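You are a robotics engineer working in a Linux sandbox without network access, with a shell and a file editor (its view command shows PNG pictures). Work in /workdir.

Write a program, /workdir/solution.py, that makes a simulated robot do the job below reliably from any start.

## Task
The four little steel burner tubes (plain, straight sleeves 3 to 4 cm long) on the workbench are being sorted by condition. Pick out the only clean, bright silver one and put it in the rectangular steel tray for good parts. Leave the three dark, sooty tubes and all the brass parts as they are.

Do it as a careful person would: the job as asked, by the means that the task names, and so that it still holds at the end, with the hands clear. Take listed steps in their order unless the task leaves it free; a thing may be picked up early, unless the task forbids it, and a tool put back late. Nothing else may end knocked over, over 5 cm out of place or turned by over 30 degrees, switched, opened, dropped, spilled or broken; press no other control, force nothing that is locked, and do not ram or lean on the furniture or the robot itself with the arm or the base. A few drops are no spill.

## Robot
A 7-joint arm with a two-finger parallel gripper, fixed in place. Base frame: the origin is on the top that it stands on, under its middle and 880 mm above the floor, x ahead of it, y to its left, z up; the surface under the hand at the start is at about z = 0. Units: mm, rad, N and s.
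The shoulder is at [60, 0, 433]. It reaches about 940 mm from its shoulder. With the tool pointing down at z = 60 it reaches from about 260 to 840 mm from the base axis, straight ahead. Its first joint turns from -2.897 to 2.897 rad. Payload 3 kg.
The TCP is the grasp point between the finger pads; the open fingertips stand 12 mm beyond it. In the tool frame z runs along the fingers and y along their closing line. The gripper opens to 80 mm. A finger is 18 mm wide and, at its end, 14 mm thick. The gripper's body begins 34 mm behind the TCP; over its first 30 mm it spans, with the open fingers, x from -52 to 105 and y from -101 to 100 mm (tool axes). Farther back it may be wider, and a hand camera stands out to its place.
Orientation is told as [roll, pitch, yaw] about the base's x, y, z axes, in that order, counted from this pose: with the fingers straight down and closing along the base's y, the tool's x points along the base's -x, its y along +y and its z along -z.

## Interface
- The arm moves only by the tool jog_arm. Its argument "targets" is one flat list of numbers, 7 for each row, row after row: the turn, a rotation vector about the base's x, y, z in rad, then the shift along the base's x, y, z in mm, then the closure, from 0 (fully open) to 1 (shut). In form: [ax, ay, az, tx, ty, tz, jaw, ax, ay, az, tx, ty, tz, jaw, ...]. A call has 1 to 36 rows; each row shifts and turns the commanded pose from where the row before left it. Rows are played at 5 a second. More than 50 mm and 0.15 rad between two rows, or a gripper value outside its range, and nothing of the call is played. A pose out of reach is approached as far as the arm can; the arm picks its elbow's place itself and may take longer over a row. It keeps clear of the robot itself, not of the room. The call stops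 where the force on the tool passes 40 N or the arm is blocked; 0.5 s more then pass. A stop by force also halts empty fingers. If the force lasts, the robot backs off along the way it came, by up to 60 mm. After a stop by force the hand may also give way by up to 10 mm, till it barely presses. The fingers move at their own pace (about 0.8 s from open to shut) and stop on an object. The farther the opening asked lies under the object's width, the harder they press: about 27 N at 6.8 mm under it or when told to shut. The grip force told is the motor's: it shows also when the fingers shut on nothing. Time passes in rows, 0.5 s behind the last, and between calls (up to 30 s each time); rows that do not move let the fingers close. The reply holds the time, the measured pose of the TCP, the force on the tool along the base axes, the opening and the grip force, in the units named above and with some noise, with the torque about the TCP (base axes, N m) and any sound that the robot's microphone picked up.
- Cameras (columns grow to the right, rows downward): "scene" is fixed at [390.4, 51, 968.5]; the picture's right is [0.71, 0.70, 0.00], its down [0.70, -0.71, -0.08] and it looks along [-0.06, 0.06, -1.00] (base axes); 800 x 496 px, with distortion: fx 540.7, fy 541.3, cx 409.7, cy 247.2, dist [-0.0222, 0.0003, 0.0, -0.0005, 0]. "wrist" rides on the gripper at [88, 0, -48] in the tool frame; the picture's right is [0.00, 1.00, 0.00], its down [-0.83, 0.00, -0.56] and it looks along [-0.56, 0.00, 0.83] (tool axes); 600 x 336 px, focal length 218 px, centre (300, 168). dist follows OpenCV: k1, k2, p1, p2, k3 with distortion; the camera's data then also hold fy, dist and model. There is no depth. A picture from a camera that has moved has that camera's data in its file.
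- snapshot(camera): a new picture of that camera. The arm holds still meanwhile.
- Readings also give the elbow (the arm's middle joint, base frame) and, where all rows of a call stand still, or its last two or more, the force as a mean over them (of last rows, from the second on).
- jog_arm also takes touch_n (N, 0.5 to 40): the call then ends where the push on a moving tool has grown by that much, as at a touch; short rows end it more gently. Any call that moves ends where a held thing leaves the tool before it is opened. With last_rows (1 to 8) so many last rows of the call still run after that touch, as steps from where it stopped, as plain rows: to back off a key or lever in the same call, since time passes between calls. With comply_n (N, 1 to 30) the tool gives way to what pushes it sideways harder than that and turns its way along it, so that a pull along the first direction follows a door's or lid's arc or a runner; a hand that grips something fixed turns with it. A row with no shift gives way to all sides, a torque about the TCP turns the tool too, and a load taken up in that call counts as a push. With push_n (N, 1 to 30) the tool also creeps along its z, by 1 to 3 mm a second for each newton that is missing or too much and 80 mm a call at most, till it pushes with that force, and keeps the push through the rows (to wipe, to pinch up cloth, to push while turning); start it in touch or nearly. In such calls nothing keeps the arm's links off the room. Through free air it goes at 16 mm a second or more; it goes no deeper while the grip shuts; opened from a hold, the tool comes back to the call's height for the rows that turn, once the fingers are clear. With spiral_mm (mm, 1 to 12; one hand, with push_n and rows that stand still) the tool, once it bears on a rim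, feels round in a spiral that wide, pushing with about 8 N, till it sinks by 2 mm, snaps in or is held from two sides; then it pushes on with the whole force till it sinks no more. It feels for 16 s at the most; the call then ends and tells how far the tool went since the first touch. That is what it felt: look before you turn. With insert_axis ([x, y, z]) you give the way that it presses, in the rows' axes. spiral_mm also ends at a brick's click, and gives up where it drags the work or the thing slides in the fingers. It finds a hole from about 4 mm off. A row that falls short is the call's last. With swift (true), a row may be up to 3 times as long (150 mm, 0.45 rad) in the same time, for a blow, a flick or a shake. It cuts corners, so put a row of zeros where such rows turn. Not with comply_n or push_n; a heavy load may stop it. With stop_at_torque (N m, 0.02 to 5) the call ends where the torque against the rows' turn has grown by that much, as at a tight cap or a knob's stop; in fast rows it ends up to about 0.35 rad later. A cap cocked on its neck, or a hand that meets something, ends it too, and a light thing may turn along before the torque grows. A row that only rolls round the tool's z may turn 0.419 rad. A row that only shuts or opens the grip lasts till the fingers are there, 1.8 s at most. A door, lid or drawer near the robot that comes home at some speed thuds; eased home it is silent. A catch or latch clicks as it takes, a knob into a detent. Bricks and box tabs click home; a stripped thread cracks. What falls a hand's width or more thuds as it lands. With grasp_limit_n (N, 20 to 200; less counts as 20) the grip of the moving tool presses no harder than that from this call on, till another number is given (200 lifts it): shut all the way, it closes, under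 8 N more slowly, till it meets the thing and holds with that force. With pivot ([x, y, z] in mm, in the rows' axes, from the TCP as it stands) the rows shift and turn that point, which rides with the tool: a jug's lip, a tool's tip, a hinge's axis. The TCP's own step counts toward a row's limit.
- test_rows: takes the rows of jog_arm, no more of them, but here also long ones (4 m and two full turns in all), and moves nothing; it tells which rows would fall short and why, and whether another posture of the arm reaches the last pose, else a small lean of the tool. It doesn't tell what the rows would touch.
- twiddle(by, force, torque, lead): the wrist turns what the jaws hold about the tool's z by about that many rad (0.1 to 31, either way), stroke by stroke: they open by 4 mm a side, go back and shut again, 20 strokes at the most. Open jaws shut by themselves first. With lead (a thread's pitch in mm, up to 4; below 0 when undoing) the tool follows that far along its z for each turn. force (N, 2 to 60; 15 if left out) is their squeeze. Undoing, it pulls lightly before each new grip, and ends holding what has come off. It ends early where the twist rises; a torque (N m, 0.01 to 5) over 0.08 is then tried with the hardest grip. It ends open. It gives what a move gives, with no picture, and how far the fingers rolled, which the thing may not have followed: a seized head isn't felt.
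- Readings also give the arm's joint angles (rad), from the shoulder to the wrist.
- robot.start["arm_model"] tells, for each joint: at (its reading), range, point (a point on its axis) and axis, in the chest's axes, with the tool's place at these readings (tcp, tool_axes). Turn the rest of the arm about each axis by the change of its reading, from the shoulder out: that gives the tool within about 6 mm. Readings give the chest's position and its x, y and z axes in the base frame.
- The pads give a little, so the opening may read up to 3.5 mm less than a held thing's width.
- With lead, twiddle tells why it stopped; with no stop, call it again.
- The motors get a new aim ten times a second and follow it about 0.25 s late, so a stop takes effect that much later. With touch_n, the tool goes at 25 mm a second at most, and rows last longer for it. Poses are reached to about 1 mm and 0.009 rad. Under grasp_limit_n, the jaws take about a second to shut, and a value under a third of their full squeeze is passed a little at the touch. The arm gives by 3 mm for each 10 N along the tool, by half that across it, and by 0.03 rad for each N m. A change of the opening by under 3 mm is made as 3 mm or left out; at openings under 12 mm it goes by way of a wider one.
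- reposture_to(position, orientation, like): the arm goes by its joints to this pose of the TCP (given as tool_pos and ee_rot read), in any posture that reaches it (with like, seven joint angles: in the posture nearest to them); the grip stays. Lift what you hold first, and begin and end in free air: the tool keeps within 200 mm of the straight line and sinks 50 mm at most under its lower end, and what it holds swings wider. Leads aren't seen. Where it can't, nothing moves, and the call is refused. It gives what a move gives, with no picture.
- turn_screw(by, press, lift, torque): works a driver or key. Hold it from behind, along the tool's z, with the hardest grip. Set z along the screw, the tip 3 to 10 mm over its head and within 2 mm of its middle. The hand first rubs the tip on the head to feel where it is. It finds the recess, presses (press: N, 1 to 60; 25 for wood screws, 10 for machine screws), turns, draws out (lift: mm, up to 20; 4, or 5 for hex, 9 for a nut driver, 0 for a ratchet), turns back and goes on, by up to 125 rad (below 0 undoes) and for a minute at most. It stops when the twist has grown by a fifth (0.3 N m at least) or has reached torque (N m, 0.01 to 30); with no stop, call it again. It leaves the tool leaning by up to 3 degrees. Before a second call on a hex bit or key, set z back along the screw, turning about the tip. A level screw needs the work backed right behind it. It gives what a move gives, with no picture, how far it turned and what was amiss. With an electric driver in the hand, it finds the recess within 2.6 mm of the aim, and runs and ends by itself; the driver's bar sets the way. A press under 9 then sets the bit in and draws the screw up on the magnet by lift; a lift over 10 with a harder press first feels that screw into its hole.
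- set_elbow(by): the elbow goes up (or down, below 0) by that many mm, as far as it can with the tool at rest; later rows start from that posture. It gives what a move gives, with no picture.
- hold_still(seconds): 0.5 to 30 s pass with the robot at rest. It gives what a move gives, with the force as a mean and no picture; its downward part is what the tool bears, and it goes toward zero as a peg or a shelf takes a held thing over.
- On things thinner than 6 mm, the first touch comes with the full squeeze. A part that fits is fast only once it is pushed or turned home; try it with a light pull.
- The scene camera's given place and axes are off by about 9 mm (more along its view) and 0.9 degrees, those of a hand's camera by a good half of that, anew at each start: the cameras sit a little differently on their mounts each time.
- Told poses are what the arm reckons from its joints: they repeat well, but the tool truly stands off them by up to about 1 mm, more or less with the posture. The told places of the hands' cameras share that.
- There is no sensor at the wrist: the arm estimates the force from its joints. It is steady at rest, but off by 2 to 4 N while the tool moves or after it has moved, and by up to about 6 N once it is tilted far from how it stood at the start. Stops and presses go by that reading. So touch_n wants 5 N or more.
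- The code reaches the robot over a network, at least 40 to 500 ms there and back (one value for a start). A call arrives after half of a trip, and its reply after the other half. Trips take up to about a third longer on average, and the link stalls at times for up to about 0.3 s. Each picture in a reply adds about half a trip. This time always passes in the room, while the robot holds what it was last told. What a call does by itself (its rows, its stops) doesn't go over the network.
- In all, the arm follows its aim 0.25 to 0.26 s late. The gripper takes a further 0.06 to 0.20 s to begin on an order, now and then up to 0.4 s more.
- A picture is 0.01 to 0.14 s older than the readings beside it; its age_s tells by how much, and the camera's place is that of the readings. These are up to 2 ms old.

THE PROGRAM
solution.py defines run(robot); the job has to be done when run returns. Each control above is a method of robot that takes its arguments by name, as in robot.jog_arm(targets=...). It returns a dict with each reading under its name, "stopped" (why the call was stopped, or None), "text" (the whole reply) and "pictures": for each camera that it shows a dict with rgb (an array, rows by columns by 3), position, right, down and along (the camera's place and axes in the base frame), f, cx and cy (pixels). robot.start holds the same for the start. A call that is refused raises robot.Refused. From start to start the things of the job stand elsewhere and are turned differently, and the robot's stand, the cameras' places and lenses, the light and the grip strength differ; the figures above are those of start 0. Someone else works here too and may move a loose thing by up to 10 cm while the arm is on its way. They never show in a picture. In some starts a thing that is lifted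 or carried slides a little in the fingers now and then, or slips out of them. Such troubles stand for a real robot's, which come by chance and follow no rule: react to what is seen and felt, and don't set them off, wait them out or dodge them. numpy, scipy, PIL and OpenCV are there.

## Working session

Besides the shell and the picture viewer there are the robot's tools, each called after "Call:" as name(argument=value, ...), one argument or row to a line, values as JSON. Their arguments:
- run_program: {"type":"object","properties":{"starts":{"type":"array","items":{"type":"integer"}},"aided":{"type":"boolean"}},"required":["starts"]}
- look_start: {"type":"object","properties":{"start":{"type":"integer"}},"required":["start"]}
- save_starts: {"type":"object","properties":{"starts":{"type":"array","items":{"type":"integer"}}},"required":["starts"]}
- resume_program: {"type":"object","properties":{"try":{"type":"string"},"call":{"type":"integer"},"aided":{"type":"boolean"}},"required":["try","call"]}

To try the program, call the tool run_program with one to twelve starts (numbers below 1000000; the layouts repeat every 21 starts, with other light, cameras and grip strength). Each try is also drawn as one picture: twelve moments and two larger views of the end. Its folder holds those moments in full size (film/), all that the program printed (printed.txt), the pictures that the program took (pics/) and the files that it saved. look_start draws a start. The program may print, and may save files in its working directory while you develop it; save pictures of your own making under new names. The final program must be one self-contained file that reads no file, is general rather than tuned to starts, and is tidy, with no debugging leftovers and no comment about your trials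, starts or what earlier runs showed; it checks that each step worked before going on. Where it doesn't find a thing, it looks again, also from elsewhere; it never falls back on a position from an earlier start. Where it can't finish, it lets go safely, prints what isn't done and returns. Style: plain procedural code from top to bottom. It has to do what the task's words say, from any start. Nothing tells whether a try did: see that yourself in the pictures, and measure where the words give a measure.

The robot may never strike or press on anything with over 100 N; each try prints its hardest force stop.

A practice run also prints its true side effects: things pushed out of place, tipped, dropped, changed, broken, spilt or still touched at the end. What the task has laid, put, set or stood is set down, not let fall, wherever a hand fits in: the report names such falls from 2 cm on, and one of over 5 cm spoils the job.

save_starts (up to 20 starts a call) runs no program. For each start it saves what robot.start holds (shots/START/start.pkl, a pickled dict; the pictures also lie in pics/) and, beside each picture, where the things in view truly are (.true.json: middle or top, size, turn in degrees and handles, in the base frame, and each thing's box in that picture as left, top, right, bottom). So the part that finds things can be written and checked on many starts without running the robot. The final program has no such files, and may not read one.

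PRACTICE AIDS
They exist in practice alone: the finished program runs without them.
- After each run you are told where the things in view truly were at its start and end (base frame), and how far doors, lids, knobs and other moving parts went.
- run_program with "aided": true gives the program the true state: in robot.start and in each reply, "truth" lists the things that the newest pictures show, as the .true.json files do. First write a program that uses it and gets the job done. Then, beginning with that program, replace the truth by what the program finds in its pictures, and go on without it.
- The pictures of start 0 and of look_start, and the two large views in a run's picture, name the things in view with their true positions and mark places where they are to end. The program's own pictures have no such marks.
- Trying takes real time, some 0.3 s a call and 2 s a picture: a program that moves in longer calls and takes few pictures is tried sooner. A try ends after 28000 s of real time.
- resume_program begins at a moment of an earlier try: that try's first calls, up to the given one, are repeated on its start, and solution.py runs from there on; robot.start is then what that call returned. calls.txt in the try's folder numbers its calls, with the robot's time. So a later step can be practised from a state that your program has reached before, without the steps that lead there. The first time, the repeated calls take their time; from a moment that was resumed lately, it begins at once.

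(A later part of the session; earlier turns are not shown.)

Call:
run_program(
  starts=[45,50,53,56],
)

```text
start 45: the program ran to its end; ended at 61 s after 30 calls; force stops 0; side effects: none; picture: runs/006_start45/film.png
truly, at the start (base frame, mm): burner tube middle [226.0, 256.0, 6.0], turned 164.0 degrees; steel parts tray middle [468.0, 13.0, 11.0], turned 65.0 degrees; clamp lever middle [508.0, 260.0, 210.0], turned to 0.0 degrees (shut 0.0, open 90.0); clamp ram middle [530.0, 240.0, 170.0], slid to 0.0 (shut 0.0, open 32.0); sealing pad middle [530.0, 240.0, 103.0], slid to -0.0 (shut 0.0, open 13.0); gauge needle middle [608.0, 298.0, 103.0], turned to -0.0 degrees (shut 0.0, open 275.0); hand pump middle [630.0, 230.0, 123.0], slid to -0.0 (shut 0.0, open 40.0); top left small parts cabinet drawer middle [445.0, 593.0, 248.0], slid to 0.0 (shut 0.0, open 125.0); top second small parts cabinet drawer middle [542.0, 593.0, 248.0], slid to 0.0 (shut 0.0, open 125.0); second left small parts cabinet drawer middle [445.0, 593.0, 175.0], slid to 0.0 (shut 0.0, open 125.0); short burner tube middle [330.0, 268.0, 7.0], turned 40.0 degrees; second second small parts cabinet drawer middle [542.0, 593.0, 175.0], slid to 0.0 (shut 0.0, open 125.0); vent button middle [585.0, 220.0, 32.0], slid to -0.0 (shut 0.0, open 4.0); washer middle [431.0, 573.0, 86.0], turned -175.0 degrees; burner tube middle [320.0, 211.0, 6.0], turned 0.0 degrees; third left small parts cabinet drawer middle [445.0, 593.0, 102.0], slid to 0.0 (shut 0.0, open 125.0)
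truly, at the end (base frame, mm): burner tube middle [468.0, 19.0, 10.0], turned -173.0 degrees; steel parts tray middle [468.0, 13.0, 11.0], turned 65.0 degrees; clamp ram middle [530.0, 240.0, 170.0], slid to 0.0 (shut 0.0, open 32.0); clamp lever middle [508.0, 260.0, 210.0], turned to 0.0 degrees (shut 0.0, open 90.0); sealing pad middle [530.0, 240.0, 103.0], slid to -0.0 (shut 0.0, open 13.0); hand pump middle [630.0, 230.0, 123.0], slid to -0.0 (shut 0.0, open 40.0); vent button middle [585.0, 220.0, 32.0], slid to -0.0 (shut 0.0, open 4.0); burner tube middle [320.0, 211.0, 6.0], turned 0.0 degrees; gauge needle middle [608.0, 298.0, 103.0], turned to -0.0 degrees (shut 0.0, open 275.0); short burner tube middle [330.0, 268.0, 7.0], turned 40.0 degrees; lid of the wax tin middle [720.0, 180.0, 20.0], turned 0.0 degrees; tin of wax middle [720.0, 180.0, 11.0], turned 0.0 degrees; burner tube middle [213.0, 180.0, 6.0], turned 20.0 degrees; knurled ring nut middle [171.0, 258.0, 4.0], turned 0.0 degrees; knurled ring nut middle [173.0, 276.0, 4.0], turned 0.0 degrees; domed cap middle [218.0, 334.0, 24.0], turned 0.0 degrees
truly, parts that move: clamp lever turns from 0 (shut) to 90 (open) degrees: 0 at the start, 0 to 0 on the way, 0 at the end; clamp ram slides from 0 (shut) to 32 (open) mm: 0 at the start, 0 to 0 on the way, 0 at the end; sealing pad slides from 0 (shut) to 13 (open) mm: -0 at the start, -0 to -0 on the way, -0 at the end; gauge needle turns from 0 (shut) to 275 (open) degrees: -0 at the start, -0 to -0 on the way, -0 at the end; hand pump slides from 0 (shut) to 40 (open) mm: -0 at the start, -0 to -0 on the way, -0 at the end; top left small parts cabinet drawer slides from 0 (shut) to 125 (open) mm: 0 at the start, 0 to 0 on the way, 0 at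 the end; top second small parts cabinet drawer slides from 0 (shut) to 125 (open) mm: 0 at the start, 0 to 0 on the way, 0 at the end; second left small parts cabinet drawer slides from 0 (shut) to 125 (open) mm: 0 at the start, 0 to 0 on the way, 0 at the end
Done: the clean tube lies in the tray.

start 50: the program ran to its end; ended at 56 s after 30 calls; force stops 0; side effects: none; picture: runs/006_start50/film.png
truly, at the start (base frame, mm): burner tube middle [326.0, 206.0, 6.0], turned 164.0 degrees; steel parts tray middle [667.0, -101.0, 11.0], turned -6.0 degrees; clamp lever middle [608.0, 210.0, 210.0], turned to 0.0 degrees (shut 0.0, open 90.0); clamp ram middle [630.0, 190.0, 170.0], slid to 0.0 (shut 0.0, open 32.0); sealing pad middle [630.0, 190.0, 103.0], slid to -0.0 (shut 0.0, open 13.0); short burner tube middle [430.0, 218.0, 7.0], turned 40.0 degrees; top left small parts cabinet drawer middle [544.0, 543.0, 248.0], slid to 0.0 (shut 0.0, open 125.0); gauge needle middle [708.0, 248.0, 103.0], turned to -0.0 degrees (shut 0.0, open 275.0); second left small parts cabinet drawer middle [544.0, 543.0, 175.0], slid to 0.0 (shut 0.0, open 125.0); short domed cap middle [329.0, 254.0, 20.0], turned 0.0 degrees; burner tube middle [420.0, 161.0, 6.0], turned 0.0 degrees; domed cap middle [318.0, 284.0, 24.0], turned 0.0 degrees; hand pump middle [730.0, 180.0, 123.0], slid to -0.0 (shut 0.0, open 40.0); top second small parts cabinet drawer middle [642.0, 543.0, 248.0], slid to 0.0 (shut 0.0, open 125.0); washer middle [531.0, 523.0, 86.0], turned -175.0 degrees; domed cap middle [282.0, 293.0, 25.0], turned 0.0 degrees
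truly, at the end (base frame, mm): burner tube middle [664.0, -98.0, 10.0], turned -37.0 degrees; steel parts tray middle [667.0, -101.0, 11.0], turned -6.0 degrees; clamp ram middle [630.0, 190.0, 170.0], slid to 0.0 (shut 0.0, open 32.0); hand pump middle [730.0, 180.0, 123.0], slid to -0.0 (shut 0.0, open 40.0); sealing pad middle [630.0, 190.0, 103.0], slid to -0.0 (shut 0.0, open 13.0); clamp lever middle [608.0, 210.0, 210.0], turned to 0.0 degrees (shut 0.0, open 90.0); vent button middle [685.0, 170.0, 32.0], slid to -0.0 (shut 0.0, open 4.0); lid of the wax tin middle [820.0, 130.0, 20.0], turned 0.0 degrees; tin of wax middle [820.0, 130.0, 11.0], turned 0.0 degrees; gauge needle middle [708.0, 248.0, 103.0], turned to -0.0 degrees (shut 0.0, open 275.0); burner tube middle [420.0, 161.0, 6.0], turned 0.0 degrees; short burner tube middle [430.0, 218.0, 7.0], turned 40.0 degrees; brass tube brush middle [1089.0, 10.0, 7.0], turned -8.0 degrees
truly, parts that move: clamp lever turns from 0 (shut) to 90 (open) degrees: 0 at the start, 0 to 0 on the way, 0 at the end; clamp ram slides from 0 (shut) to 32 (open) mm: 0 at the start, 0 to 0 on the way, 0 at the end; sealing pad slides from 0 (shut) to 13 (open) mm: -0 at the start, -0 to -0 on the way, -0 at the end; top left small parts cabinet drawer slides from 0 (shut) to 125 (open) mm: 0 at the start, 0 to 0 on the way, 0 at the end; gauge needle turns from 0 (shut) to 275 (open) degrees: -0 at the start, -0 to -0 on the way, -0 at the end; second left small parts cabinet drawer slides from 0 (shut) to 125 (open) mm: 0 at the start, 0 to 0 on the way, 0 at the end; hand pump slides from 0 (shut) to 40 (open) mm: -0 at the start, -0 to -0 on the way, -0 at the end; top second small parts cabinet drawer slides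 from 0 (shut) to 125 (open) mm: 0 at the start, 0 to 0 on the way, 0 at the end
Done: the clean tube lies in the tray.

start 53: the program ran to its end; ended at 63 s after 32 calls; force stops 1, the hardest at 40 N; side effects: none; picture: runs/006_start53/film.png
truly, at the start (base frame, mm): burner tube middle [276.0, 256.0, 6.0], turned 164.0 degrees; steel parts tray middle [564.0, 80.0, 11.0], turned -31.0 degrees; clamp ram middle [580.0, 240.0, 170.0], slid to 0.0 (shut 0.0, open 32.0); clamp lever middle [558.0, 260.0, 210.0], turned to 0.0 degrees (shut 0.0, open 90.0); sealing pad middle [580.0, 240.0, 103.0], slid to -0.0 (shut 0.0, open 13.0); hand pump middle [680.0, 230.0, 123.0], slid to -0.0 (shut 0.0, open 40.0); vent button middle [635.0, 220.0, 32.0], slid to -0.0 (shut 0.0, open 4.0); gauge needle middle [658.0, 298.0, 103.0], turned to -0.0 degrees (shut 0.0, open 275.0); lid of the wax tin middle [770.0, 180.0, 20.0], turned 0.0 degrees; burner tube middle [370.0, 211.0, 6.0], turned 0.0 degrees; tin of wax middle [770.0, 180.0, 11.0], turned 0.0 degrees; short burner tube middle [380.0, 268.0, 7.0], turned 40.0 degrees; burner tube middle [263.0, 180.0, 6.0], turned 20.0 degrees; brass wire wheel middle [860.0, 330.0, 135.0], turned to 0.0 degrees (shut 0.0, open 360.0); short domed cap middle [279.0, 304.0, 20.0], turned 0.0 degrees
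truly, at the end (base frame, mm): burner tube middle [565.0, 83.0, 10.0], turned -170.0 degrees; steel parts tray middle [564.0, 80.0, 11.0], turned -31.0 degrees; clamp ram middle [580.0, 240.0, 170.0], slid to 0.0 (shut 0.0, open 32.0); clamp lever middle [558.0, 260.0, 210.0], turned to 0.0 degrees (shut 0.0, open 90.0); sealing pad middle [580.0, 240.0, 103.0], slid to -0.0 (shut 0.0, open 13.0); hand pump middle [680.0, 230.0, 123.0], slid to -0.0 (shut 0.0, open 40.0); vent button middle [635.0, 220.0, 32.0], slid to -0.0 (shut 0.0, open 4.0); gauge needle middle [658.0, 298.0, 103.0], turned to -0.0 degrees (shut 0.0, open 275.0); lid of the wax tin middle [770.0, 180.0, 20.0], turned 0.0 degrees; tin of wax middle [770.0, 180.0, 11.0], turned 0.0 degrees; burner tube middle [370.0, 211.0, 6.0], turned 0.0 degrees; short burner tube middle [380.0, 268.0, 7.0], turned 40.0 degrees; burner tube middle [263.0, 180.0, 6.0], turned 20.0 degrees; brass wire wheel middle [860.0, 330.0, 135.0], turned to 0.0 degrees (shut 0.0, open 360.0); short domed cap middle [279.0, 304.0, 20.0], turned 0.0 degrees; domed cap middle [268.0, 334.0, 24.0], turned 0.0 degrees
truly, parts that move: clamp ram slides from 0 (shut) to 32 (open) mm: 0 at the start, 0 to 0 on the way, 0 at the end; clamp lever turns from 0 (shut) to 90 (open) degrees: 0 at the start, 0 to 0 on the way, 0 at the end; sealing pad slides from 0 (shut) to 13 (open) mm: -0 at the start, -0 to -0 on the way, -0 at the end; hand pump slides from 0 (shut) to 40 (open) mm: -0 at the start, -0 to -0 on the way, -0 at the end; vent button slides from 0 (shut) to 4 (open) mm: -0 at the start, -0 to -0 on the way, -0 at the end; gauge needle turns from 0 (shut) to 275 (open) degrees: -0 at the start, -0 to -0 on the way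, -0 at the end; brass wire wheel turns from 0 (shut) to 360 (open) degrees: 0 at the start, 0 to 0 on the way, 0 at the end
Done: the clean tube lies in the tray.

start 56: the program ran to its end; ended at 57 s after 32 calls; force stops 0; side effects: none; picture: runs/006_start56/film.png
truly, at the start (base frame, mm): burner tube middle [326.0, 206.0, 6.0], turned 164.0 degrees; steel parts tray middle [513.0, -39.0, 11.0], turned 74.0 degrees; clamp lever middle [608.0, 210.0, 210.0], turned to 0.0 degrees (shut 0.0, open 90.0); clamp ram middle [630.0, 190.0, 170.0], slid to 0.0 (shut 0.0, open 32.0); sealing pad middle [630.0, 190.0, 103.0], slid to -0.0 (shut 0.0, open 13.0); burner tube middle [420.0, 161.0, 6.0], turned 0.0 degrees; burner tube middle [313.0, 130.0, 6.0], turned 20.0 degrees; hand pump middle [730.0, 180.0, 123.0], slid to -0.0 (shut 0.0, open 40.0); vent button middle [685.0, 170.0, 32.0], slid to -0.0 (shut 0.0, open 4.0); short burner tube middle [430.0, 218.0, 7.0], turned 40.0 degrees
truly, at the end (base frame, mm): burner tube middle [515.0, -35.0, 10.0], turned 0.0 degrees; steel parts tray middle [513.0, -39.0, 11.0], turned 75.0 degrees; clamp ram middle [630.0, 190.0, 170.0], slid to 0.0 (shut 0.0, open 32.0); clamp lever middle [608.0, 210.0, 210.0], turned to 0.0 degrees (shut 0.0, open 90.0); sealing pad middle [630.0, 190.0, 103.0], slid to -0.0 (shut 0.0, open 13.0); burner tube middle [420.0, 161.0, 6.0], turned 0.0 degrees; hand pump middle [730.0, 180.0, 123.0], slid to -0.0 (shut 0.0, open 40.0); burner tube middle [313.0, 130.0, 6.0], turned 20.0 degrees; short burner tube middle [430.0, 218.0, 7.0], turned 40.0 degrees; short domed cap middle [329.0, 254.0, 20.0], turned 0.0 degrees; lid of the wax tin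 middle [820.0, 130.0, 20.0], turned 0.0 degrees; tin of wax middle [820.0, 130.0, 11.0], turned 0.0 degrees; knurled ring nut middle [271.0, 208.0, 4.0], turned 0.0 degrees; knurled ring nut middle [256.0, 209.0, 4.0], turned 0.0 degrees; knurled ring nut middle [273.0, 226.0, 4.0], turned 0.0 degrees; domed cap middle [318.0, 284.0, 24.0], turned 0.0 degrees
truly, parts that move: clamp lever turns from 0 (shut) to 90 (open) degrees: 0 at the start, 0 to 0 on the way, 0 at the end; clamp ram slides from 0 (shut) to 32 (open) mm: 0 at the start, 0 to 0 on the way, 0 at the end; sealing pad slides from 0 (shut) to 13 (open) mm: -0 at the start, -0 to -0 on the way, -0 at the end; hand pump slides from 0 (shut) to 40 (open) mm: -0 at the start, -0 to -0 on the way, -0 at the end; vent button slides from 0 (shut) to 4 (open) mm: -0 at the start, -0 to -0 on the way, -0 at the end
Done: the clean tube lies in the tray.
```

```bash
cd /workdir; cat dev/clean.py
```

```text
"""Pick out the clean, bright burner tube and set it down in the steel parts tray.

Lengths are in mm and angles in rad, in the base frame. A thing found in a picture is a dict
with its level place ("at"), the heading of its long side ("angle") and a "score" from 0 to 1.
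"""
import itertools

import cv2
import numpy as np
from scipy.spatial.transform import Rotation

TUBE_RADIUS = 6.0
TRAY_HALF = np.array([83.5, 56.0])
TRAY_RIM = 22.0
TRAY_FLOOR = 4.0

SHOULDER = np.array([60.0, 0.0])
MOUNT_PLATE = np.array([[-200.0, -135.0], [145.0, 218.0]])
HAND_CORNERS = [(-105, -22), (-105, 22), (-32, 32), (-25, 101), (25, 101), (52, 0), (25, -101), (-25, -101), (-32, -32)]
HAND_OUTLINE = np.linspace(HAND_CORNERS, np.roll(HAND_CORNERS, 1, axis=0), 8).reshape(-1, 2)
FINGERTIP = 12.0
MIDDLE_OF_REACH = np.array([450.0, 0.0])

TRAVEL_HEIGHT = 330.0
LOOK_HEIGHT = 200.0
APPROACH_HEIGHT = 75.0
CARRY_HEIGHT = 55.0
PLACING_YAW = np.pi / 2  # turns the hand's narrow back to the fixtures behind the tray
ATTEMPTS = 8


# ---------------------------------------------------------------- geometry and pictures

def heading(angle):
    return np.array([np.cos(angle), np.sin(angle)])


def axes(angle):
    """Rows: the level directions along and across that heading."""
    return np.array([heading(angle), heading(angle + np.pi / 2)])


def distance(first, second):
    return np.linalg.norm(first["at"] - second["at"])


def nearest_half_turn(angle, target):
    return target + (angle - target + np.pi / 2) % np.pi - np.pi / 2


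def ramp(value, zero, one):
    return np.clip((value - zero) / (one - zero), 0, 1)


def blurred(image, sigma):
    return cv2.GaussianBlur(image, (0, 0), sigma)


def top_view(picture, centre, half, height, step, angle=0.0):
    """Log colours of a square of the level plane at that height, and where the picture shows it."""
    size = 2 * round(half / step) + 1
    ticks = (np.arange(2 * size) - size + 0.5) * step / 2
    level = centre + np.dstack(np.meshgrid(ticks, ticks)) @ axes(angle)
    rays = np.dstack([level, np.full(level.shape[:2], height)]) - picture["position"]
    depth = np.maximum(rays @ picture["along"], 1.0)
    u = np.clip(rays @ picture["right"] / depth, -1.5, 1.5)
    v = np.clip(rays @ picture["down"] / depth, -1.5, 1.5)
    k1, k2, p1, p2, k3 = picture.get("dist", np.zeros(5))
    rr = u * u + v * v
    gain = np.maximum(1 + rr * (k1 + rr * (k2 + rr * k3)), 0.7)
    u, v = (u * gain + 2 * p1 * u * v + p2 * (rr + 2 * u * u),
            v * gain + 2 * p2 * u * v + p1 * (rr + 2 * v * v))
    column = np.float32(picture["cx"] + picture["f"] * u)
    row = np.float32(picture["cy"] + picture.get("fy", picture["f"]) * v)
    view = cv2.remap(np.float32(picture["rgb"]), column, row, cv2.INTER_LINEAR, borderMode=cv2.BORDER_REPLICATE)
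    seen = cv2.remap(picture["clear"], column, row, cv2.INTER_NEAREST)
    return np.log(cv2.resize(view, (size, size), interpolation=cv2.INTER_AREA) + 8), seen[::2, ::2]


def best_fits(rate, image, centre, step, angles, count):
    """The best distinct places and headings in a top view; rate() scores things that head right."""
    middle = len(image) // 2
    outside = np.hypot(*(np.indices(image.shape[:2]) - middle)) > middle
    fits = []
    for angle in angles:
        turn = cv2.getRotationMatrix2D((middle, middle), np.degrees(angle), 1)
        scores = rate(cv2.warpAffine(image, turn, image.shape[:2]))
        scores[outside] = -1
        for _ in range(count):
            _, score, _, pixel = cv2.minMaxLoc(scores)
            at = centre + step * (np.array(pixel) - middle) @ axes(angle)
            fits.append({"at": at, "angle": angle, "score": score})
            cv2.circle(scores, pixel, int(20 / step), -1, -1)
    kept = []
    for fit in sorted(fits, key=lambda fit: -fit["score"]):
        if len(kept) < count and all(distance(fit, other) > 20 for other in kept):
            kept.append(fit)
    return kept


def best_of(fits, least_score):
    return max((fit for fit in fits if fit["score"] >= least_score), key=lambda fit: fit["score"], default=None)


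# ---------------------------------------------------------------- finding the tray

def strip_mean(image, step, size, offset):
    """For each pixel, the mean over a strip of that size which lies at that offset from it."""
    mean = cv2.blur(image, tuple(2 * int(side / step / 2) + 1 for side in size))
    shift = np.float32([[1, 0, -offset[0] / step], [0, 1, -offset[1] / step]])
    return cv2.warpAffine(mean, shift, image.shape[:2])


def rate_tray(image, step):
    """How well the rim fits: four thin bright lines, with even steel inside and green mat outside."""
    grey, pink, seen = np.moveaxis(blurred(image, 0.6), 2, 0)
    slopes = [abs(np.gradient(grey, axis=1 - axis)) for axis in (0, 1)]
    sides = []
    for axis, (normal, tangent) in enumerate([np.eye(2), np.eye(2)[::-1]]):
        before, on, after = (strip_mean(grey, step, 8 * tangent, shift * normal) for shift in (-4, 0, 4))
        ridge = ramp(on - np.maximum(before, after), 0, 0.07)
        edge = ramp(slopes[axis] - 3 * slopes[1 - axis], 0.005, 0.04)
        line = sum(cv2.dilate(cue, np.ones((1 + 2 * tangent).astype(int))) for cue in (ridge, edge))
        before, after = (strip_mean(pink, step, (8, 8), shift * normal) for shift in (-7, 7))
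        for way in (-1, 1):
            rim = seen * (line + ramp(way * (before - after), 0.005, 0.04)) / 3
            sides.append(strip_mean(rim, step, (2 * TRAY_HALF - 24) * tangent, way * TRAY_HALF * normal))
    rough = ramp(abs(grey - blurred(grey, 3 / step)), 0, 0.08) * seen
    return np.mean(np.sqrt(np.maximum(sides, 0)), axis=0) ** 2 * (1 - strip_mean(rough, step, (120, 65), (0, 0)) ** 2)


def find_tray(picture, centre, half, least_score, height_errors=(0,)):
    step = 2
    fits = []
    for error in height_errors:
        view, seen = top_view(picture, centre, half, TRAY_RIM + error, step)
        image = np.dstack([view.mean(axis=2), view @ np.float32([0.5, -1, 0.5]), seen])
        fits += best_fits(lambda turned: rate_tray(turned, step), image, centre, step, np.radians(range(0, 180, 3)), 1)
    return best_of(fits, least_score)


def lies_in(thing, tray):
    return (abs(axes(tray["angle"]) @ (thing["at"] - tray["at"])) < TRAY_HALF - TUBE_RADIUS).all()


# ---------------------------------------------------------------- finding the tube

ON_MAT = ((-0.2, -0.24, -0.24), (0.5, 0.47, 0.55), (0.4, 0.25, -0.1))
ON_STEEL = ((-0.5, -0.57, -0.62), (-0.2, -0.25, -0.29), (-0.3, -0.45, -0.7))


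def tones(view, step):
    """Local contrast in brightness, yellowness and pinkness."""
    red, green, blue = np.moveaxis(view, 2, 0)
    fine = blurred(np.dstack([(red + green + blue) / 3, 2 * (red - blue), 2 * (red + blue) - 4 * green]), 1 / step)
    return fine - blurred(fine, 8 / step)


def tube_pattern(colours, step, length, width):
    """Tones of a clean tube, from the log colours of its edge, sleeve and collar against the ground."""
    middle = int(60 / step)
    size = 2 * middle + 1
    across, along = (np.indices((4 * size, 4 * size)) - 2 * size + 0.5) * step / 4
    sketch = np.zeros((4 * size, 4 * size, 3), np.float32)
    sketch[(abs(along) < 22) & (abs(across) < 7)] = colours[0]
    sketch[(abs(along) < 20) & (abs(across) < 4.5)] = colours[1]
    sketch[(abs(along - 18) < 3) & (abs(across) < 4.5)] = colours[2]
    sketch = blurred(cv2.resize(sketch, (size, size), interpolation=cv2.INTER_AREA), 1 / step)
    columns, rows = int(length / 2 / step), int(width / 2 / step)
    return tones(sketch, step)[middle - rows:middle + rows + 1, middle - columns:middle + columns + 1]


def likeness(image, pattern):
    """Normalised correlation of the pattern with the image around each pixel."""
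    product = sum(cv2.filter2D(image[..., tone], -1, pattern[..., tone]) for tone in range(3))
    energy = cv2.boxFilter((image ** 2).sum(axis=2), -1, pattern.shape[1::-1], normalize=False)
    own = (pattern ** 2).sum()
    return product / np.sqrt(own * (energy + 0.1 * own))


def pattern_fits(picture, pattern, centre, half, step, angles, count):
    view, seen = top_view(picture, centre, half, TUBE_RADIUS, step)
    image = tones(view, step) * seen[..., None]
    return best_fits(lambda turned: likeness(turned, pattern), image, centre, step, angles, count)


def refit_tube(picture, tube):
    angles = tube["angle"] + np.radians(range(-9, 10, 3))
    return pattern_fits(picture, tube_pattern(ON_MAT, 1, 56, 38), tube["at"], 40, 1, angles, 1)[0]


def cleanness(picture, tube):
    """Near 1 for a tube that is bright over its whole width; low for a glint on soot, and for brass."""
    view, seen = top_view(picture, tube["at"], 24, TUBE_RADIUS, 1, tube["angle"])
    ticks = np.arange(-24, 25)
    flanks = abs(ticks) >= 12
    sleeve = np.ix_(abs(ticks) <= 3, abs(ticks + 2) <= 13)
    collar = np.ix_(abs(ticks) <= 3, ticks >= 14)
    view = view - np.median(view[flanks], axis=0)
    grey, yellow = view.mean(axis=2), view[..., 0] - view[..., 2]
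    shaped = ramp(tube["score"], 0.25, 0.75)
    bright = ramp(np.percentile(grey[sleeve], 30), 0.05, 0.3)
    silver = ramp(np.median(yellow[sleeve]), 0.2, 0.05)
    bare_collar = ramp(yellow[collar].mean(axis=0).max(), -0.05, 0.2)
    on_even_ground = ramp(abs(grey[flanks]).mean(), 0.5, 0.05)
    return shaped * bright * silver * bare_collar * on_even_ground * seen[sleeve].min()


def find_clean_tube(picture, centre, half, tray):
    """The cleanest tube outside the tray, or None."""
    rough = pattern_fits(picture, tube_pattern(ON_MAT, 2, 56, 38), centre, half, 2, np.radians(range(0, 360, 12)), 12)
    tubes = [refit_tube(picture, tube) for tube in rough if not (tray and lies_in(tube, tray))]
    return best_of([dict(tube, score=cleanness(picture, tube)) for tube in tubes], 0.36)


def find_tube_in_tray(picture, tray):
    pattern = tube_pattern(ON_STEEL, 1.5, 72, 26)
    pattern -= pattern.mean(axis=1, keepdims=True)  # blind to the long lines of the tray's walls
    fits = pattern_fits(picture, pattern, tray["at"], 130, 1.5, np.radians(range(0, 360, 10)), 12)
    return best_of([fit for fit in fits if lies_in(fit, tray)], 0.4)


def clutter_around(picture, tube):
    """Level points near the tube, 2 mm apart, where something other than the bare mat is seen."""
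    view, seen = top_view(picture, tube["at"], 170, TUBE_RADIUS, 2)
    grey = view.mean(axis=2)
    busy = (blurred((blurred(grey, 0.6) - blurred(grey, 1.5)) ** 2, 1) > 0.05 ** 2) & (seen > 0)
    offsets = 2.0 * (np.argwhere(busy)[:, ::-1] - len(grey) // 2)
    return tube["at"] + offsets[(abs(offsets @ axes(tube["angle"]).T) > (27, 12)).any(axis=1)]


def covered(clutter, at, angle, half):
    """The share of that rectangle which holds clutter."""
    return (abs((clutter - at) @ axes(angle).T) < half).all(axis=1).sum() / np.prod(half)


# ---------------------------------------------------------------- moving and looking

def pose(arm):
    """The tool's level place, height and yaw."""
    x, y, z = arm["reading"]["tool_pos"]
    return np.array([x, y]), z, (arm["reading"]["ee_rot"][2] + 2) % (2 * np.pi) - 2


def within_reach(at, height):
    """That place, or the nearest one far enough from the shoulder for the elbow to fold to it."""
    least = 88 + np.sqrt(max(230 ** 2 - (height - 226) ** 2, 0))
    return SHOULDER + (at - SHOULDER) * max(1, least / np.linalg.norm(at - SHOULDER))


def mount_gap(at, yaw):
    """The level gap between the hand and the plate that the robot is mounted on."""
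    outline = at + HAND_OUTLINE @ axes(yaw)
    return np.maximum(MOUNT_PLATE[0] - outline, outline - MOUNT_PLATE[1]).max(axis=1).min()


def move(arm, at, height, yaw, pitch=0.0, step=40.0, **guard):
    """Go to a pose in rows of that length, keeping round the robot's base. True if it got there."""
    start_at, start_height, start_yaw = pose(arm)
    start = np.array([*start_at, start_height, *arm["reading"]["ee_rot"][:2], start_yaw])
    goal = np.array([*within_reach(at, height), height, 0.0, pitch, yaw])
    for count in range(1, 200):
        path = np.linspace(start, goal, count + 1)
        path[1:, :2] = [within_reach(point[:2], point[2]) for point in path[1:]]
        turns = Rotation.from_euler("xyz", path[:, 3:])
        rows = np.hstack([(turns[1:] * turns[:-1].inv()).as_rotvec(), np.diff(path[:, :3], axis=0)])
        if np.linalg.norm(rows[:, :3], axis=1).max() <= 0.14 and np.linalg.norm(rows[:, 3:], axis=1).max() <= step:
            break
    rows = np.column_stack([rows, np.full(count, arm["closure"])])
    for first in range(0, count, 36):
        arm["reading"] = arm["robot"].jog_arm(targets=rows[first:first + 36].ravel().tolist(), **guard)
        if arm["reading"]["stopped"]:
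            return False
        if np.linalg.norm(arm["reading"]["tool_pos"] - path[min(first + 36, count), :3]) > 5:
            return False
    return abs(pose(arm)[2] - yaw) < 0.05


def rise(arm, height):
    at, now, yaw = pose(arm)
    return now > height - 5 or move(arm, at, height, yaw)


def travel(arm, at, height, yaw, pitch=0.0):
    """Go up, across and down again, over everything that stands on the bench."""
    return (rise(arm, TRAVEL_HEIGHT) and move(arm, at, TRAVEL_HEIGHT, yaw, pitch)
            and (height == TRAVEL_HEIGHT or move(arm, at, height, yaw, pitch)))


def feel_down(arm, at, yaw, expected):
    """Lower the tool till it touches, slowly near the expected height. Gives the height reached."""
    if move(arm, at, expected + 4, yaw, step=4, touch_n=7):
        move(arm, at, expected - 3, yaw, step=1, touch_n=5)
    return pose(arm)[1]


def set_jaws(arm, opening):
    closures = np.linspace(1 - arm["reading"]["gripper_width"] / 80, 1 - opening / 80, 4)[1:].clip(0, 1)
    arm["closure"] = closures[-1]
    arm["reading"] = arm["robot"].jog_arm(targets=np.column_stack([np.zeros((3, 6)), closures]).ravel().tolist())


def holds_tube(arm):
    return arm["closure"] == 1 and 6 < arm["reading"]["gripper_width"] < 16


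def look(arm, camera):
    """A new picture with a mask of its clear part; the wrist camera's is set right for its mount."""
    picture = dict(arm["robot"].snapshot(camera=camera)["pictures"][camera])
    picture["clear"] = np.ones(picture["rgb"].shape[:2], np.float32)
    if camera == "wrist":
        picture["position"] = picture["position"] - np.append(arm["camera_error"] @ axes(pose(arm)[2]), 0)
        span = 0.2 + arm["reading"]["gripper_width"] / 190
        fingers = picture["f"] * np.array([(-span, 0.2), (span, 0.2), (span + 0.35, 0.8), (-span - 0.35, 0.8)])
        cv2.fillPoly(picture["clear"], [np.int32(fingers + (picture["cx"], picture["cy"]))], 0)
    return picture


def look_down_at(arm, at, yaw):
    """A wrist picture from above that place, leaning back where the arm can't get right over it."""
    beyond = (within_reach(at, LOOK_HEIGHT) - at) @ heading(yaw)
    require(move(arm, at, LOOK_HEIGHT, yaw, 0.5 * ramp(beyond, 30, 160)), "the arm did not get to its viewpoint")
    return look(arm, "wrist")


def require(condition, trouble):
    if not condition:
        raise RuntimeError(trouble)


# ---------------------------------------------------------------- the steps of the job

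def overviews(arm, attempt):
    """Pictures of the bench: from the fixed camera with the arm swung aside, and from the wrist."""
    views = [("scene", -0.85, 450), ("wrist", 0.5, 430), ("wrist", 0.0, 460), ("wrist", 0.0, 640), ("wrist", 0.35, 580)]
    first = max(attempt - 2, 0) % len(views)
    for camera, bearing, radius in views[first:] + views[:first]:
        if travel(arm, radius * heading(bearing), TRAVEL_HEIGHT, 0.0, 0.45 if camera == "wrist" else 0.0):
            yield look(arm, camera)


def tube_is_in_tray(arm, tray):
    """Look into the tray from above, from a second side if need be."""
    for yaw in (PLACING_YAW, PLACING_YAW - np.pi / 2):
        picture = look_down_at(arm, tray["at"], yaw)
        rim = find_tray(picture, tray["at"], 240, 0.55, (-6, 0, 6))
        if rim and find_tube_in_tray(picture, rim):
            return True
        tray = rim or tray
    return False


def survey(arm, attempt):
    """The tray and the clean tube; the tube is None if it already lies in the tray."""
    tray = tube = None
    may_be_in_tray = attempt > 0
    for picture in overviews(arm, attempt):
        tray = tray or find_tray(picture, MIDDLE_OF_REACH, 500, 0.56)
        tube = tube or find_clean_tube(picture, MIDDLE_OF_REACH, 500, tray)
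        if tray and tube and not lies_in(tube, tray):
            return tray, tube
        if tray and may_be_in_tray:
            may_be_in_tray = False
            if travel(arm, tray["at"], TRAVEL_HEIGHT, PLACING_YAW) and tube_is_in_tray(arm, tray):
                return tray, None
    raise RuntimeError("the clean tube was not found" if tray else "the tray was not found")


def inspect_tube(arm, tube, tray):
    """Confirm the tube from close by. Views a quarter turn apart cancel the camera's mounting error."""
    yaw = nearest_half_turn(tube["angle"], 1.2)
    side = yaw - np.copysign(np.pi / 2, yaw - np.pi / 4)
    require(travel(arm, tube["at"], TRAVEL_HEIGHT, yaw), "the arm did not get above the tube")
    sightings = []
    for view_yaw in (yaw, side, yaw):
        picture = look_down_at(arm, tube["at"], view_yaw)
        tube = find_clean_tube(picture, tube["at"], 170, tray)
        require(tube, "no clean tube was seen from close by")
        sightings.append(tube)
    require(distance(sightings[0], tube) < 5, "the tube moved while it was being measured")
    error = np.linalg.solve((axes(yaw) - axes(side)).T, tube["at"] - sightings[1]["at"])
    require(np.linalg.norm(error) < 30, "the views of the tube disagree")
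    arm["camera_error"] = arm["camera_error"] + error
    shift = error @ axes(yaw)
    return dict(tube, at=tube["at"] - shift), clutter_around(picture, tube) - shift


def choose_grasp(tube, clutter, blocked):
    """The place, yaw and opening that leave most room round the fingers and were not blocked before."""
    yaw = nearest_half_turn(tube["angle"], 1.2)
    options = []
    for flip, skew, slide, opening in itertools.product((0, -1, 1), (0, -0.3, 0.3, -0.6, 0.6), (0, -9, 9), (32, 22)):
        at, angle = tube["at"] + slide * heading(yaw), yaw + flip * np.pi + skew
        if -1.2 < angle < 3.5:
            cost = 0.1 * abs(flip) + 0.15 * abs(skew) + 0.004 * abs(slide) - 0.003 * opening
            cost += 2 * covered(clutter, at, angle, (12, opening / 2 + 15)) + ramp(mount_gap(at, angle), 15, 0)
            cost += sum(np.linalg.norm(at - place) < 20 and abs(angle - turn) < 0.2 for place, turn in blocked)
            options.append((cost, at, angle, opening))
    return min(options, key=lambda option: option[0])[1:]


def pick_up(arm, tube, clutter, blocked):
    at, yaw, opening = choose_grasp(tube, clutter, blocked)
    require(move(arm, at, 2 * APPROACH_HEIGHT, yaw) and move(arm, at, APPROACH_HEIGHT, yaw), "the tube is out of reach")
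    picture = look(arm, "wrist")
    picture["clear"][:] = 1  # the tube shows between the open fingers
    again = refit_tube(picture, tube)
    require(again["score"] > 0.25 and distance(again, tube) < 15, "the tube is no longer where it was")
    set_jaws(arm, opening)
    height = feel_down(arm, at, yaw, FINGERTIP)
    if height > FINGERTIP + 3.5:
        blocked.append((at, yaw))
        raise RuntimeError("the hand met something before the fingers were round the tube")
    move(arm, at, height + 0.6, yaw)
    set_jaws(arm, 0)
    require(holds_tube(arm), "the fingers did not close on the tube")
    move(arm, at, CARRY_HEIGHT, yaw, step=15)
    require(holds_tube(arm), "the tube slipped out as it was lifted")


def choose_way_out(at, yaw, clutter, tray):
    """A pose part of the way to the tray, reached over bare mat and clear of the robot's mount."""
    towards = tray["at"] - at
    length = min(120, np.linalg.norm(towards) / 2)
    options = []
    for veer, twist in itertools.product(np.linspace(-0.6, 0.6, 13), (0, -0.6, 0.6, -1.2)):
        bearing = np.arctan2(towards[1], towards[0]) + veer
        via = np.array([*(at + length * heading(bearing)), yaw + twist])
        way = np.vstack([np.linspace([*at, yaw], via, 8)[1:], np.linspace(via, [*tray["at"], PLACING_YAW], 8)])
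        cost = 0.02 * abs(veer) + 0.005 * abs(twist) + (not -1.2 < via[2] < 3.5)
        cost += sum(covered(clutter, (at + via[:2]) / 2, bearing, (length / 2 + 1, lane)) for lane in (30, 50))
        cost += 2 * ramp(min(mount_gap(point[:2], point[2]) for point in way), 25, -25)
        options.append((cost, via[:2], via[2]))
    return min(options, key=lambda option: option[0])[1:]


def carry(arm, at, yaw, **guard):
    arrived = move(arm, at, CARRY_HEIGHT, yaw, step=20, **guard)
    require(holds_tube(arm), "the tube slipped out on the way")
    require(arrived, "the arm was stopped while carrying the tube")


def carry_over_tray(arm, tray):
    """Follow the tray until a close look shows it under the hand. Gives the tray, or None."""
    guard = {}
    for stand_back in (15, 25, 5, 30, 15):
        carry(arm, tray["at"] - stand_back * heading(PLACING_YAW), PLACING_YAW, **guard)
        guard = {"touch_n": 12}
        rim = find_tray(look(arm, "wrist"), tray["at"], 240, 0.33, (-12, -6, 0, 6, 12))
        if rim and distance(rim, tray) < 12:
            return rim
        if rim and distance(rim, tray) < 150:
            tray = rim
    return None


def set_down(arm, floor):
    """Lower the held tube till it rests, let go of it and lift the hand off."""
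    at, _, yaw = pose(arm)
    for _ in range(2):
        height = feel_down(arm, at, yaw, floor + FINGERTIP + 1)
        if height < floor + FINGERTIP + 10:
            break
    set_jaws(arm, 26)
    rise(arm, APPROACH_HEIGHT)


def let_go(arm):
    """Free the hand without dropping anything, and open it clear of the bench."""
    if pose(arm)[1] < FINGERTIP + 6 and arm["closure"] == 1:
        set_jaws(arm, min(max(arm["reading"]["gripper_width"] + 8, 22), 80))
    elif holds_tube(arm):
        set_down(arm, 0.0)
    rise(arm, APPROACH_HEIGHT)
    rise(arm, LOOK_HEIGHT)
    set_jaws(arm, 80)


def do_job(arm, attempt, blocked):
    tray, tube = survey(arm, attempt)
    if tube is None:
        return
    tube, clutter = inspect_tube(arm, tube, tray)
    pick_up(arm, tube, clutter, blocked)
    at, _, yaw = pose(arm)
    via = choose_way_out(at, yaw, clutter, tray)
    carry(arm, *via)
    tray = carry_over_tray(arm, tray)
    if tray is None:
        carry(arm, *via)
        carry(arm, at, yaw)
        raise RuntimeError("the tray is no longer where it was")
    carry(arm, tray["at"] + 6 * heading(PLACING_YAW), PLACING_YAW, touch_n=12)
    set_down(arm, TRAY_FLOOR)
    set_jaws(arm, 80)
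    require(tube_is_in_tray(arm, tray), "the tube was not seen in the tray")


def run(robot):
    arm = {"robot": robot, "reading": robot.start, "closure": 0.0, "camera_error": np.zeros(2)}
    blocked = []
    for attempt in range(ATTEMPTS):
        try:
            do_job(arm, attempt, blocked)
            print("Done: the clean tube lies in the tray.")
            return
        except (RuntimeError, robot.Refused) as trouble:
            print(f"Attempt {attempt + 1}: {trouble}.")
            let_go(arm)
    print("Not done: the clean tube was not seen to lie in the tray.")
```

```bash
cd /workdir/dev; cat mkdev.py; cat rep.py; cat common.py; cat ev.py; cat e.py; python3 rep.py 006 53; ls ../runs
```

```text
"""Builds solution.py = clean.py + logging (+ optional test hooks)."""
import sys
s=open('/workdir/dev/clean.py').read()
s+='''

# ---- dev logging
import pickle as _pk
_LOG=[]
def _wrap(name):
    f=globals()[name]
    def g(*a,**k):
        r=f(*a,**k)
        if name=='best_of': _LOG.append(dict(tag='best',least=a[1],fits=sorted(a[0],key=lambda x:-x['score'])[:3]))
        elif name=='look': _LOG.append(dict(tag='look',cam=a[1],p=dict(r,clear=np.uint8(r['clear'])),tool=a[0]['reading']['tool_pos'],err=a[0]['camera_error']))
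        elif name in('move','set_jaws'): _LOG.append(dict(tag=name,args=a[1:],ok=r,r={x:y for x,y in a[0]['reading'].items() if x not in('pictures','truth')}))
        elif name=='refit_tube':
            if a[0]['position'][2]<140: _LOG.append(dict(tag='refit',r=r,was=a[1]))
        else: _LOG.append(dict(tag=name,r=r))
        return r
    globals()[name]=g
for _n in ['best_of','look','move','set_jaws','refit_tube','inspect_tube','choose_grasp','choose_way_out','feel_down','carry_over_tray','survey']: _wrap(_n)
_run=run
def _before(robot): pass
def run(robot):
    try: _before(robot); _run(robot)
    finally: _pk.dump(_LOG,open('log.pkl','wb'))
'''
for f in sys.argv[1:]: s+=open(f).read()
open('/workdir/solution.py','w').write(s)
from common import *
import sys
np.set_printoptions(precision=1,suppress=True)
for s,L in runs(sys.argv[1]).items():
    if len(sys.argv)>2 and str(s) not in sys.argv[2:]: continue
    o=[]
    for l in L:
        t=l['tag']
        if t=='best':
            f=l['fits']; nm={0.36:'tube',0.4:'in'}.get(l['least'],'tray')
            o.append(f"{nm}"+'/'.join(f"{x['score']:.2f}" for x in f[:1 if nm=='tray' else 2])+(f"@{f[0]['at'].round().astype(int)}" if f and nm=='tray' else ''))
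        elif t=='refit': o.append(f"refit{l['r']['score']:.2f}d{np.linalg.norm(l['r']['at']-l['was']['at']):.0f}")
        elif t=='choose_grasp': o.append(f"GRASP{l['r'][0]} {np.degrees(l['r'][1]):.0f} o{l['r'][2]}")
        elif t=='choose_way_out': o.append(f"via{l['r'][0].round().astype(int)} {np.degrees(l['r'][1]):.0f}")
        elif t=='feel_down': o.append(f"z{l['r']}")
        elif t=='move' and not l['ok'] and 'changed by as much' not in (l['r']['stopped'] or ''): o.append(f"!MOVE{l['r']['tool_pos']} w{l['r']['gripper_width']} {l['r']['text'].splitlines()[-1][:90]}")
    print(s,*o,'|',open(glob.glob(f'/workdir/runs/{sys.argv[1]}_start{s}/printed.txt')[0]).read().replace('\n',' ')[:400])
import pickle,json,numpy as np,cv2
from PIL import Image
def load(s): return pickle.load(open(f'/workdir/shots/{s}/start.pkl','rb'))
def truth(s):
    out=[]
    for c in ['scene','wrist']:
        for t in json.load(open(f'/workdir/shots/{s}/pics/000_{c}.true.json'))['things']:
            if not any(t['centre']==o['centre'] for o in out): out.append(t)
    return out
def project(p,X):
    d=np.asarray(X,float)-np.asarray(p['position'])
    z=d@np.asarray(p['along']); x=d@np.asarray(p['right'])/z; y=d@np.asarray(p['down'])/z
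    k1,k2,p1,p2,k3=p.get('dist',np.zeros(5))
    r=x*x+y*y; g=1+k1*r+k2*r*r+k3*r**3
    xd=x*g+2*p1*x*y+p2*(r+2*x*x); yd=y*g+p1*(r+2*y*y)+2*p2*x*y
    return np.stack([p['f']*xd+p['cx'],p.get('fy',p['f'])*yd+p['cy']],-1)
def ortho(p,c,half,z,res):
    a=np.arange(-half,half,res)
    X,Y=np.meshgrid(c[0]+a,c[1]-a)
    uv=project(p,np.stack([X,Y,np.full_like(X,z)],-1)).astype(np.float32)
    return cv2.remap(p['rgb'],uv[...,0],uv[...,1],cv2.INTER_CUBIC)
import glob,os
def runs(pat='004'):
    out={}
    for d in sorted(glob.glob(f'/workdir/runs/{pat}_start*'),key=lambda d:int(d.split('start')[-1])):
        if os.path.exists(d+'/log.pkl'): out[int(d.split('start')[-1])]=pickle.load(open(d+'/log.pkl','rb'))
    return out
def sheet(ims,n,name):
    ims=list(ims)
    while len(ims)%n: ims.append(np.zeros_like(ims[0]))
    Image.fromarray(np.vstack([np.hstack(ims[i:i+n]) for i in range(0,len(ims),n)])).save(name)
def label(im,t):
    im=np.ascontiguousarray(im); cv2.putText(im,str(t),(3,14),0,0.45,(0,255,255),1); return im
from common import *
data={}
for pat in ['004','005','006']:
  for s,d in runs(pat).items():
    for i,l in enumerate(d['log']):
        if 'pic' not in l: continue
        if pat=='005' and (s not in(14,29) and i>3 or s==14 and i>90): continue
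        data.setdefault(l['tag'],[]).append((s,l['pic'],l['K']['tube']['centre'],l['K']['tray']['centre'],l))
for s in range(40):
    T=truth(s); data.setdefault('start',[]).append((s,load(s)['pictures']['scene'],[t for t in T if t.get('yaw')==164][0]['centre'],[t for t in T if 'tray' in t['name']][0]['centre'],None))
from ev import *
import sys; sys.path.insert(0,'..')
import solution as S
S.best_of=lambda fits,l: max(fits,key=lambda f:f['score'],default={'score':0})
for tag in ['end150','end220','endpark','park','survey']:
  o=[]
  for s,p,tu,tr,l in data[tag]:
    p['clear']=np.ones(p['rgb'].shape[:2],np.float32)
    tray=S.find_tray(p,np.array(tr[:2]),150,0)
    o.append(f"{S.find_tube_in_tray(p,tray)['score']:.2f}")
  print(tag,*o)
53 tray0.85@[546  81] tube1.00/0.16 tube1.00/0.96 tube0.94/0.55 tube1.00/0.96 GRASP[276.5 257.7] 75 o32 refit0.50d3 !MOVE[276.9, 257.7, 12.7] w31.8 stopped in row 6: the force on the tool passed its limit at 40 N (the readings are from af z12.7 via[333 152] 75 tray0.59@[562  78] tray0.53@[563  80] z16.6 tray0.96@[562  78] in0.51/0.46 | Done: the clean tube lies in the tray. 
003_start2
004_start0
004_start1
004_start10
004_start11
004_start12
004_start3
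004_start4
004_start5
004_start6
004_start7
004_start8
004_start9
005_start13
005_start14
005_start16
005_start18
005_start2
005_start29
006_start45
006_start50
006_start53
006_start56
```

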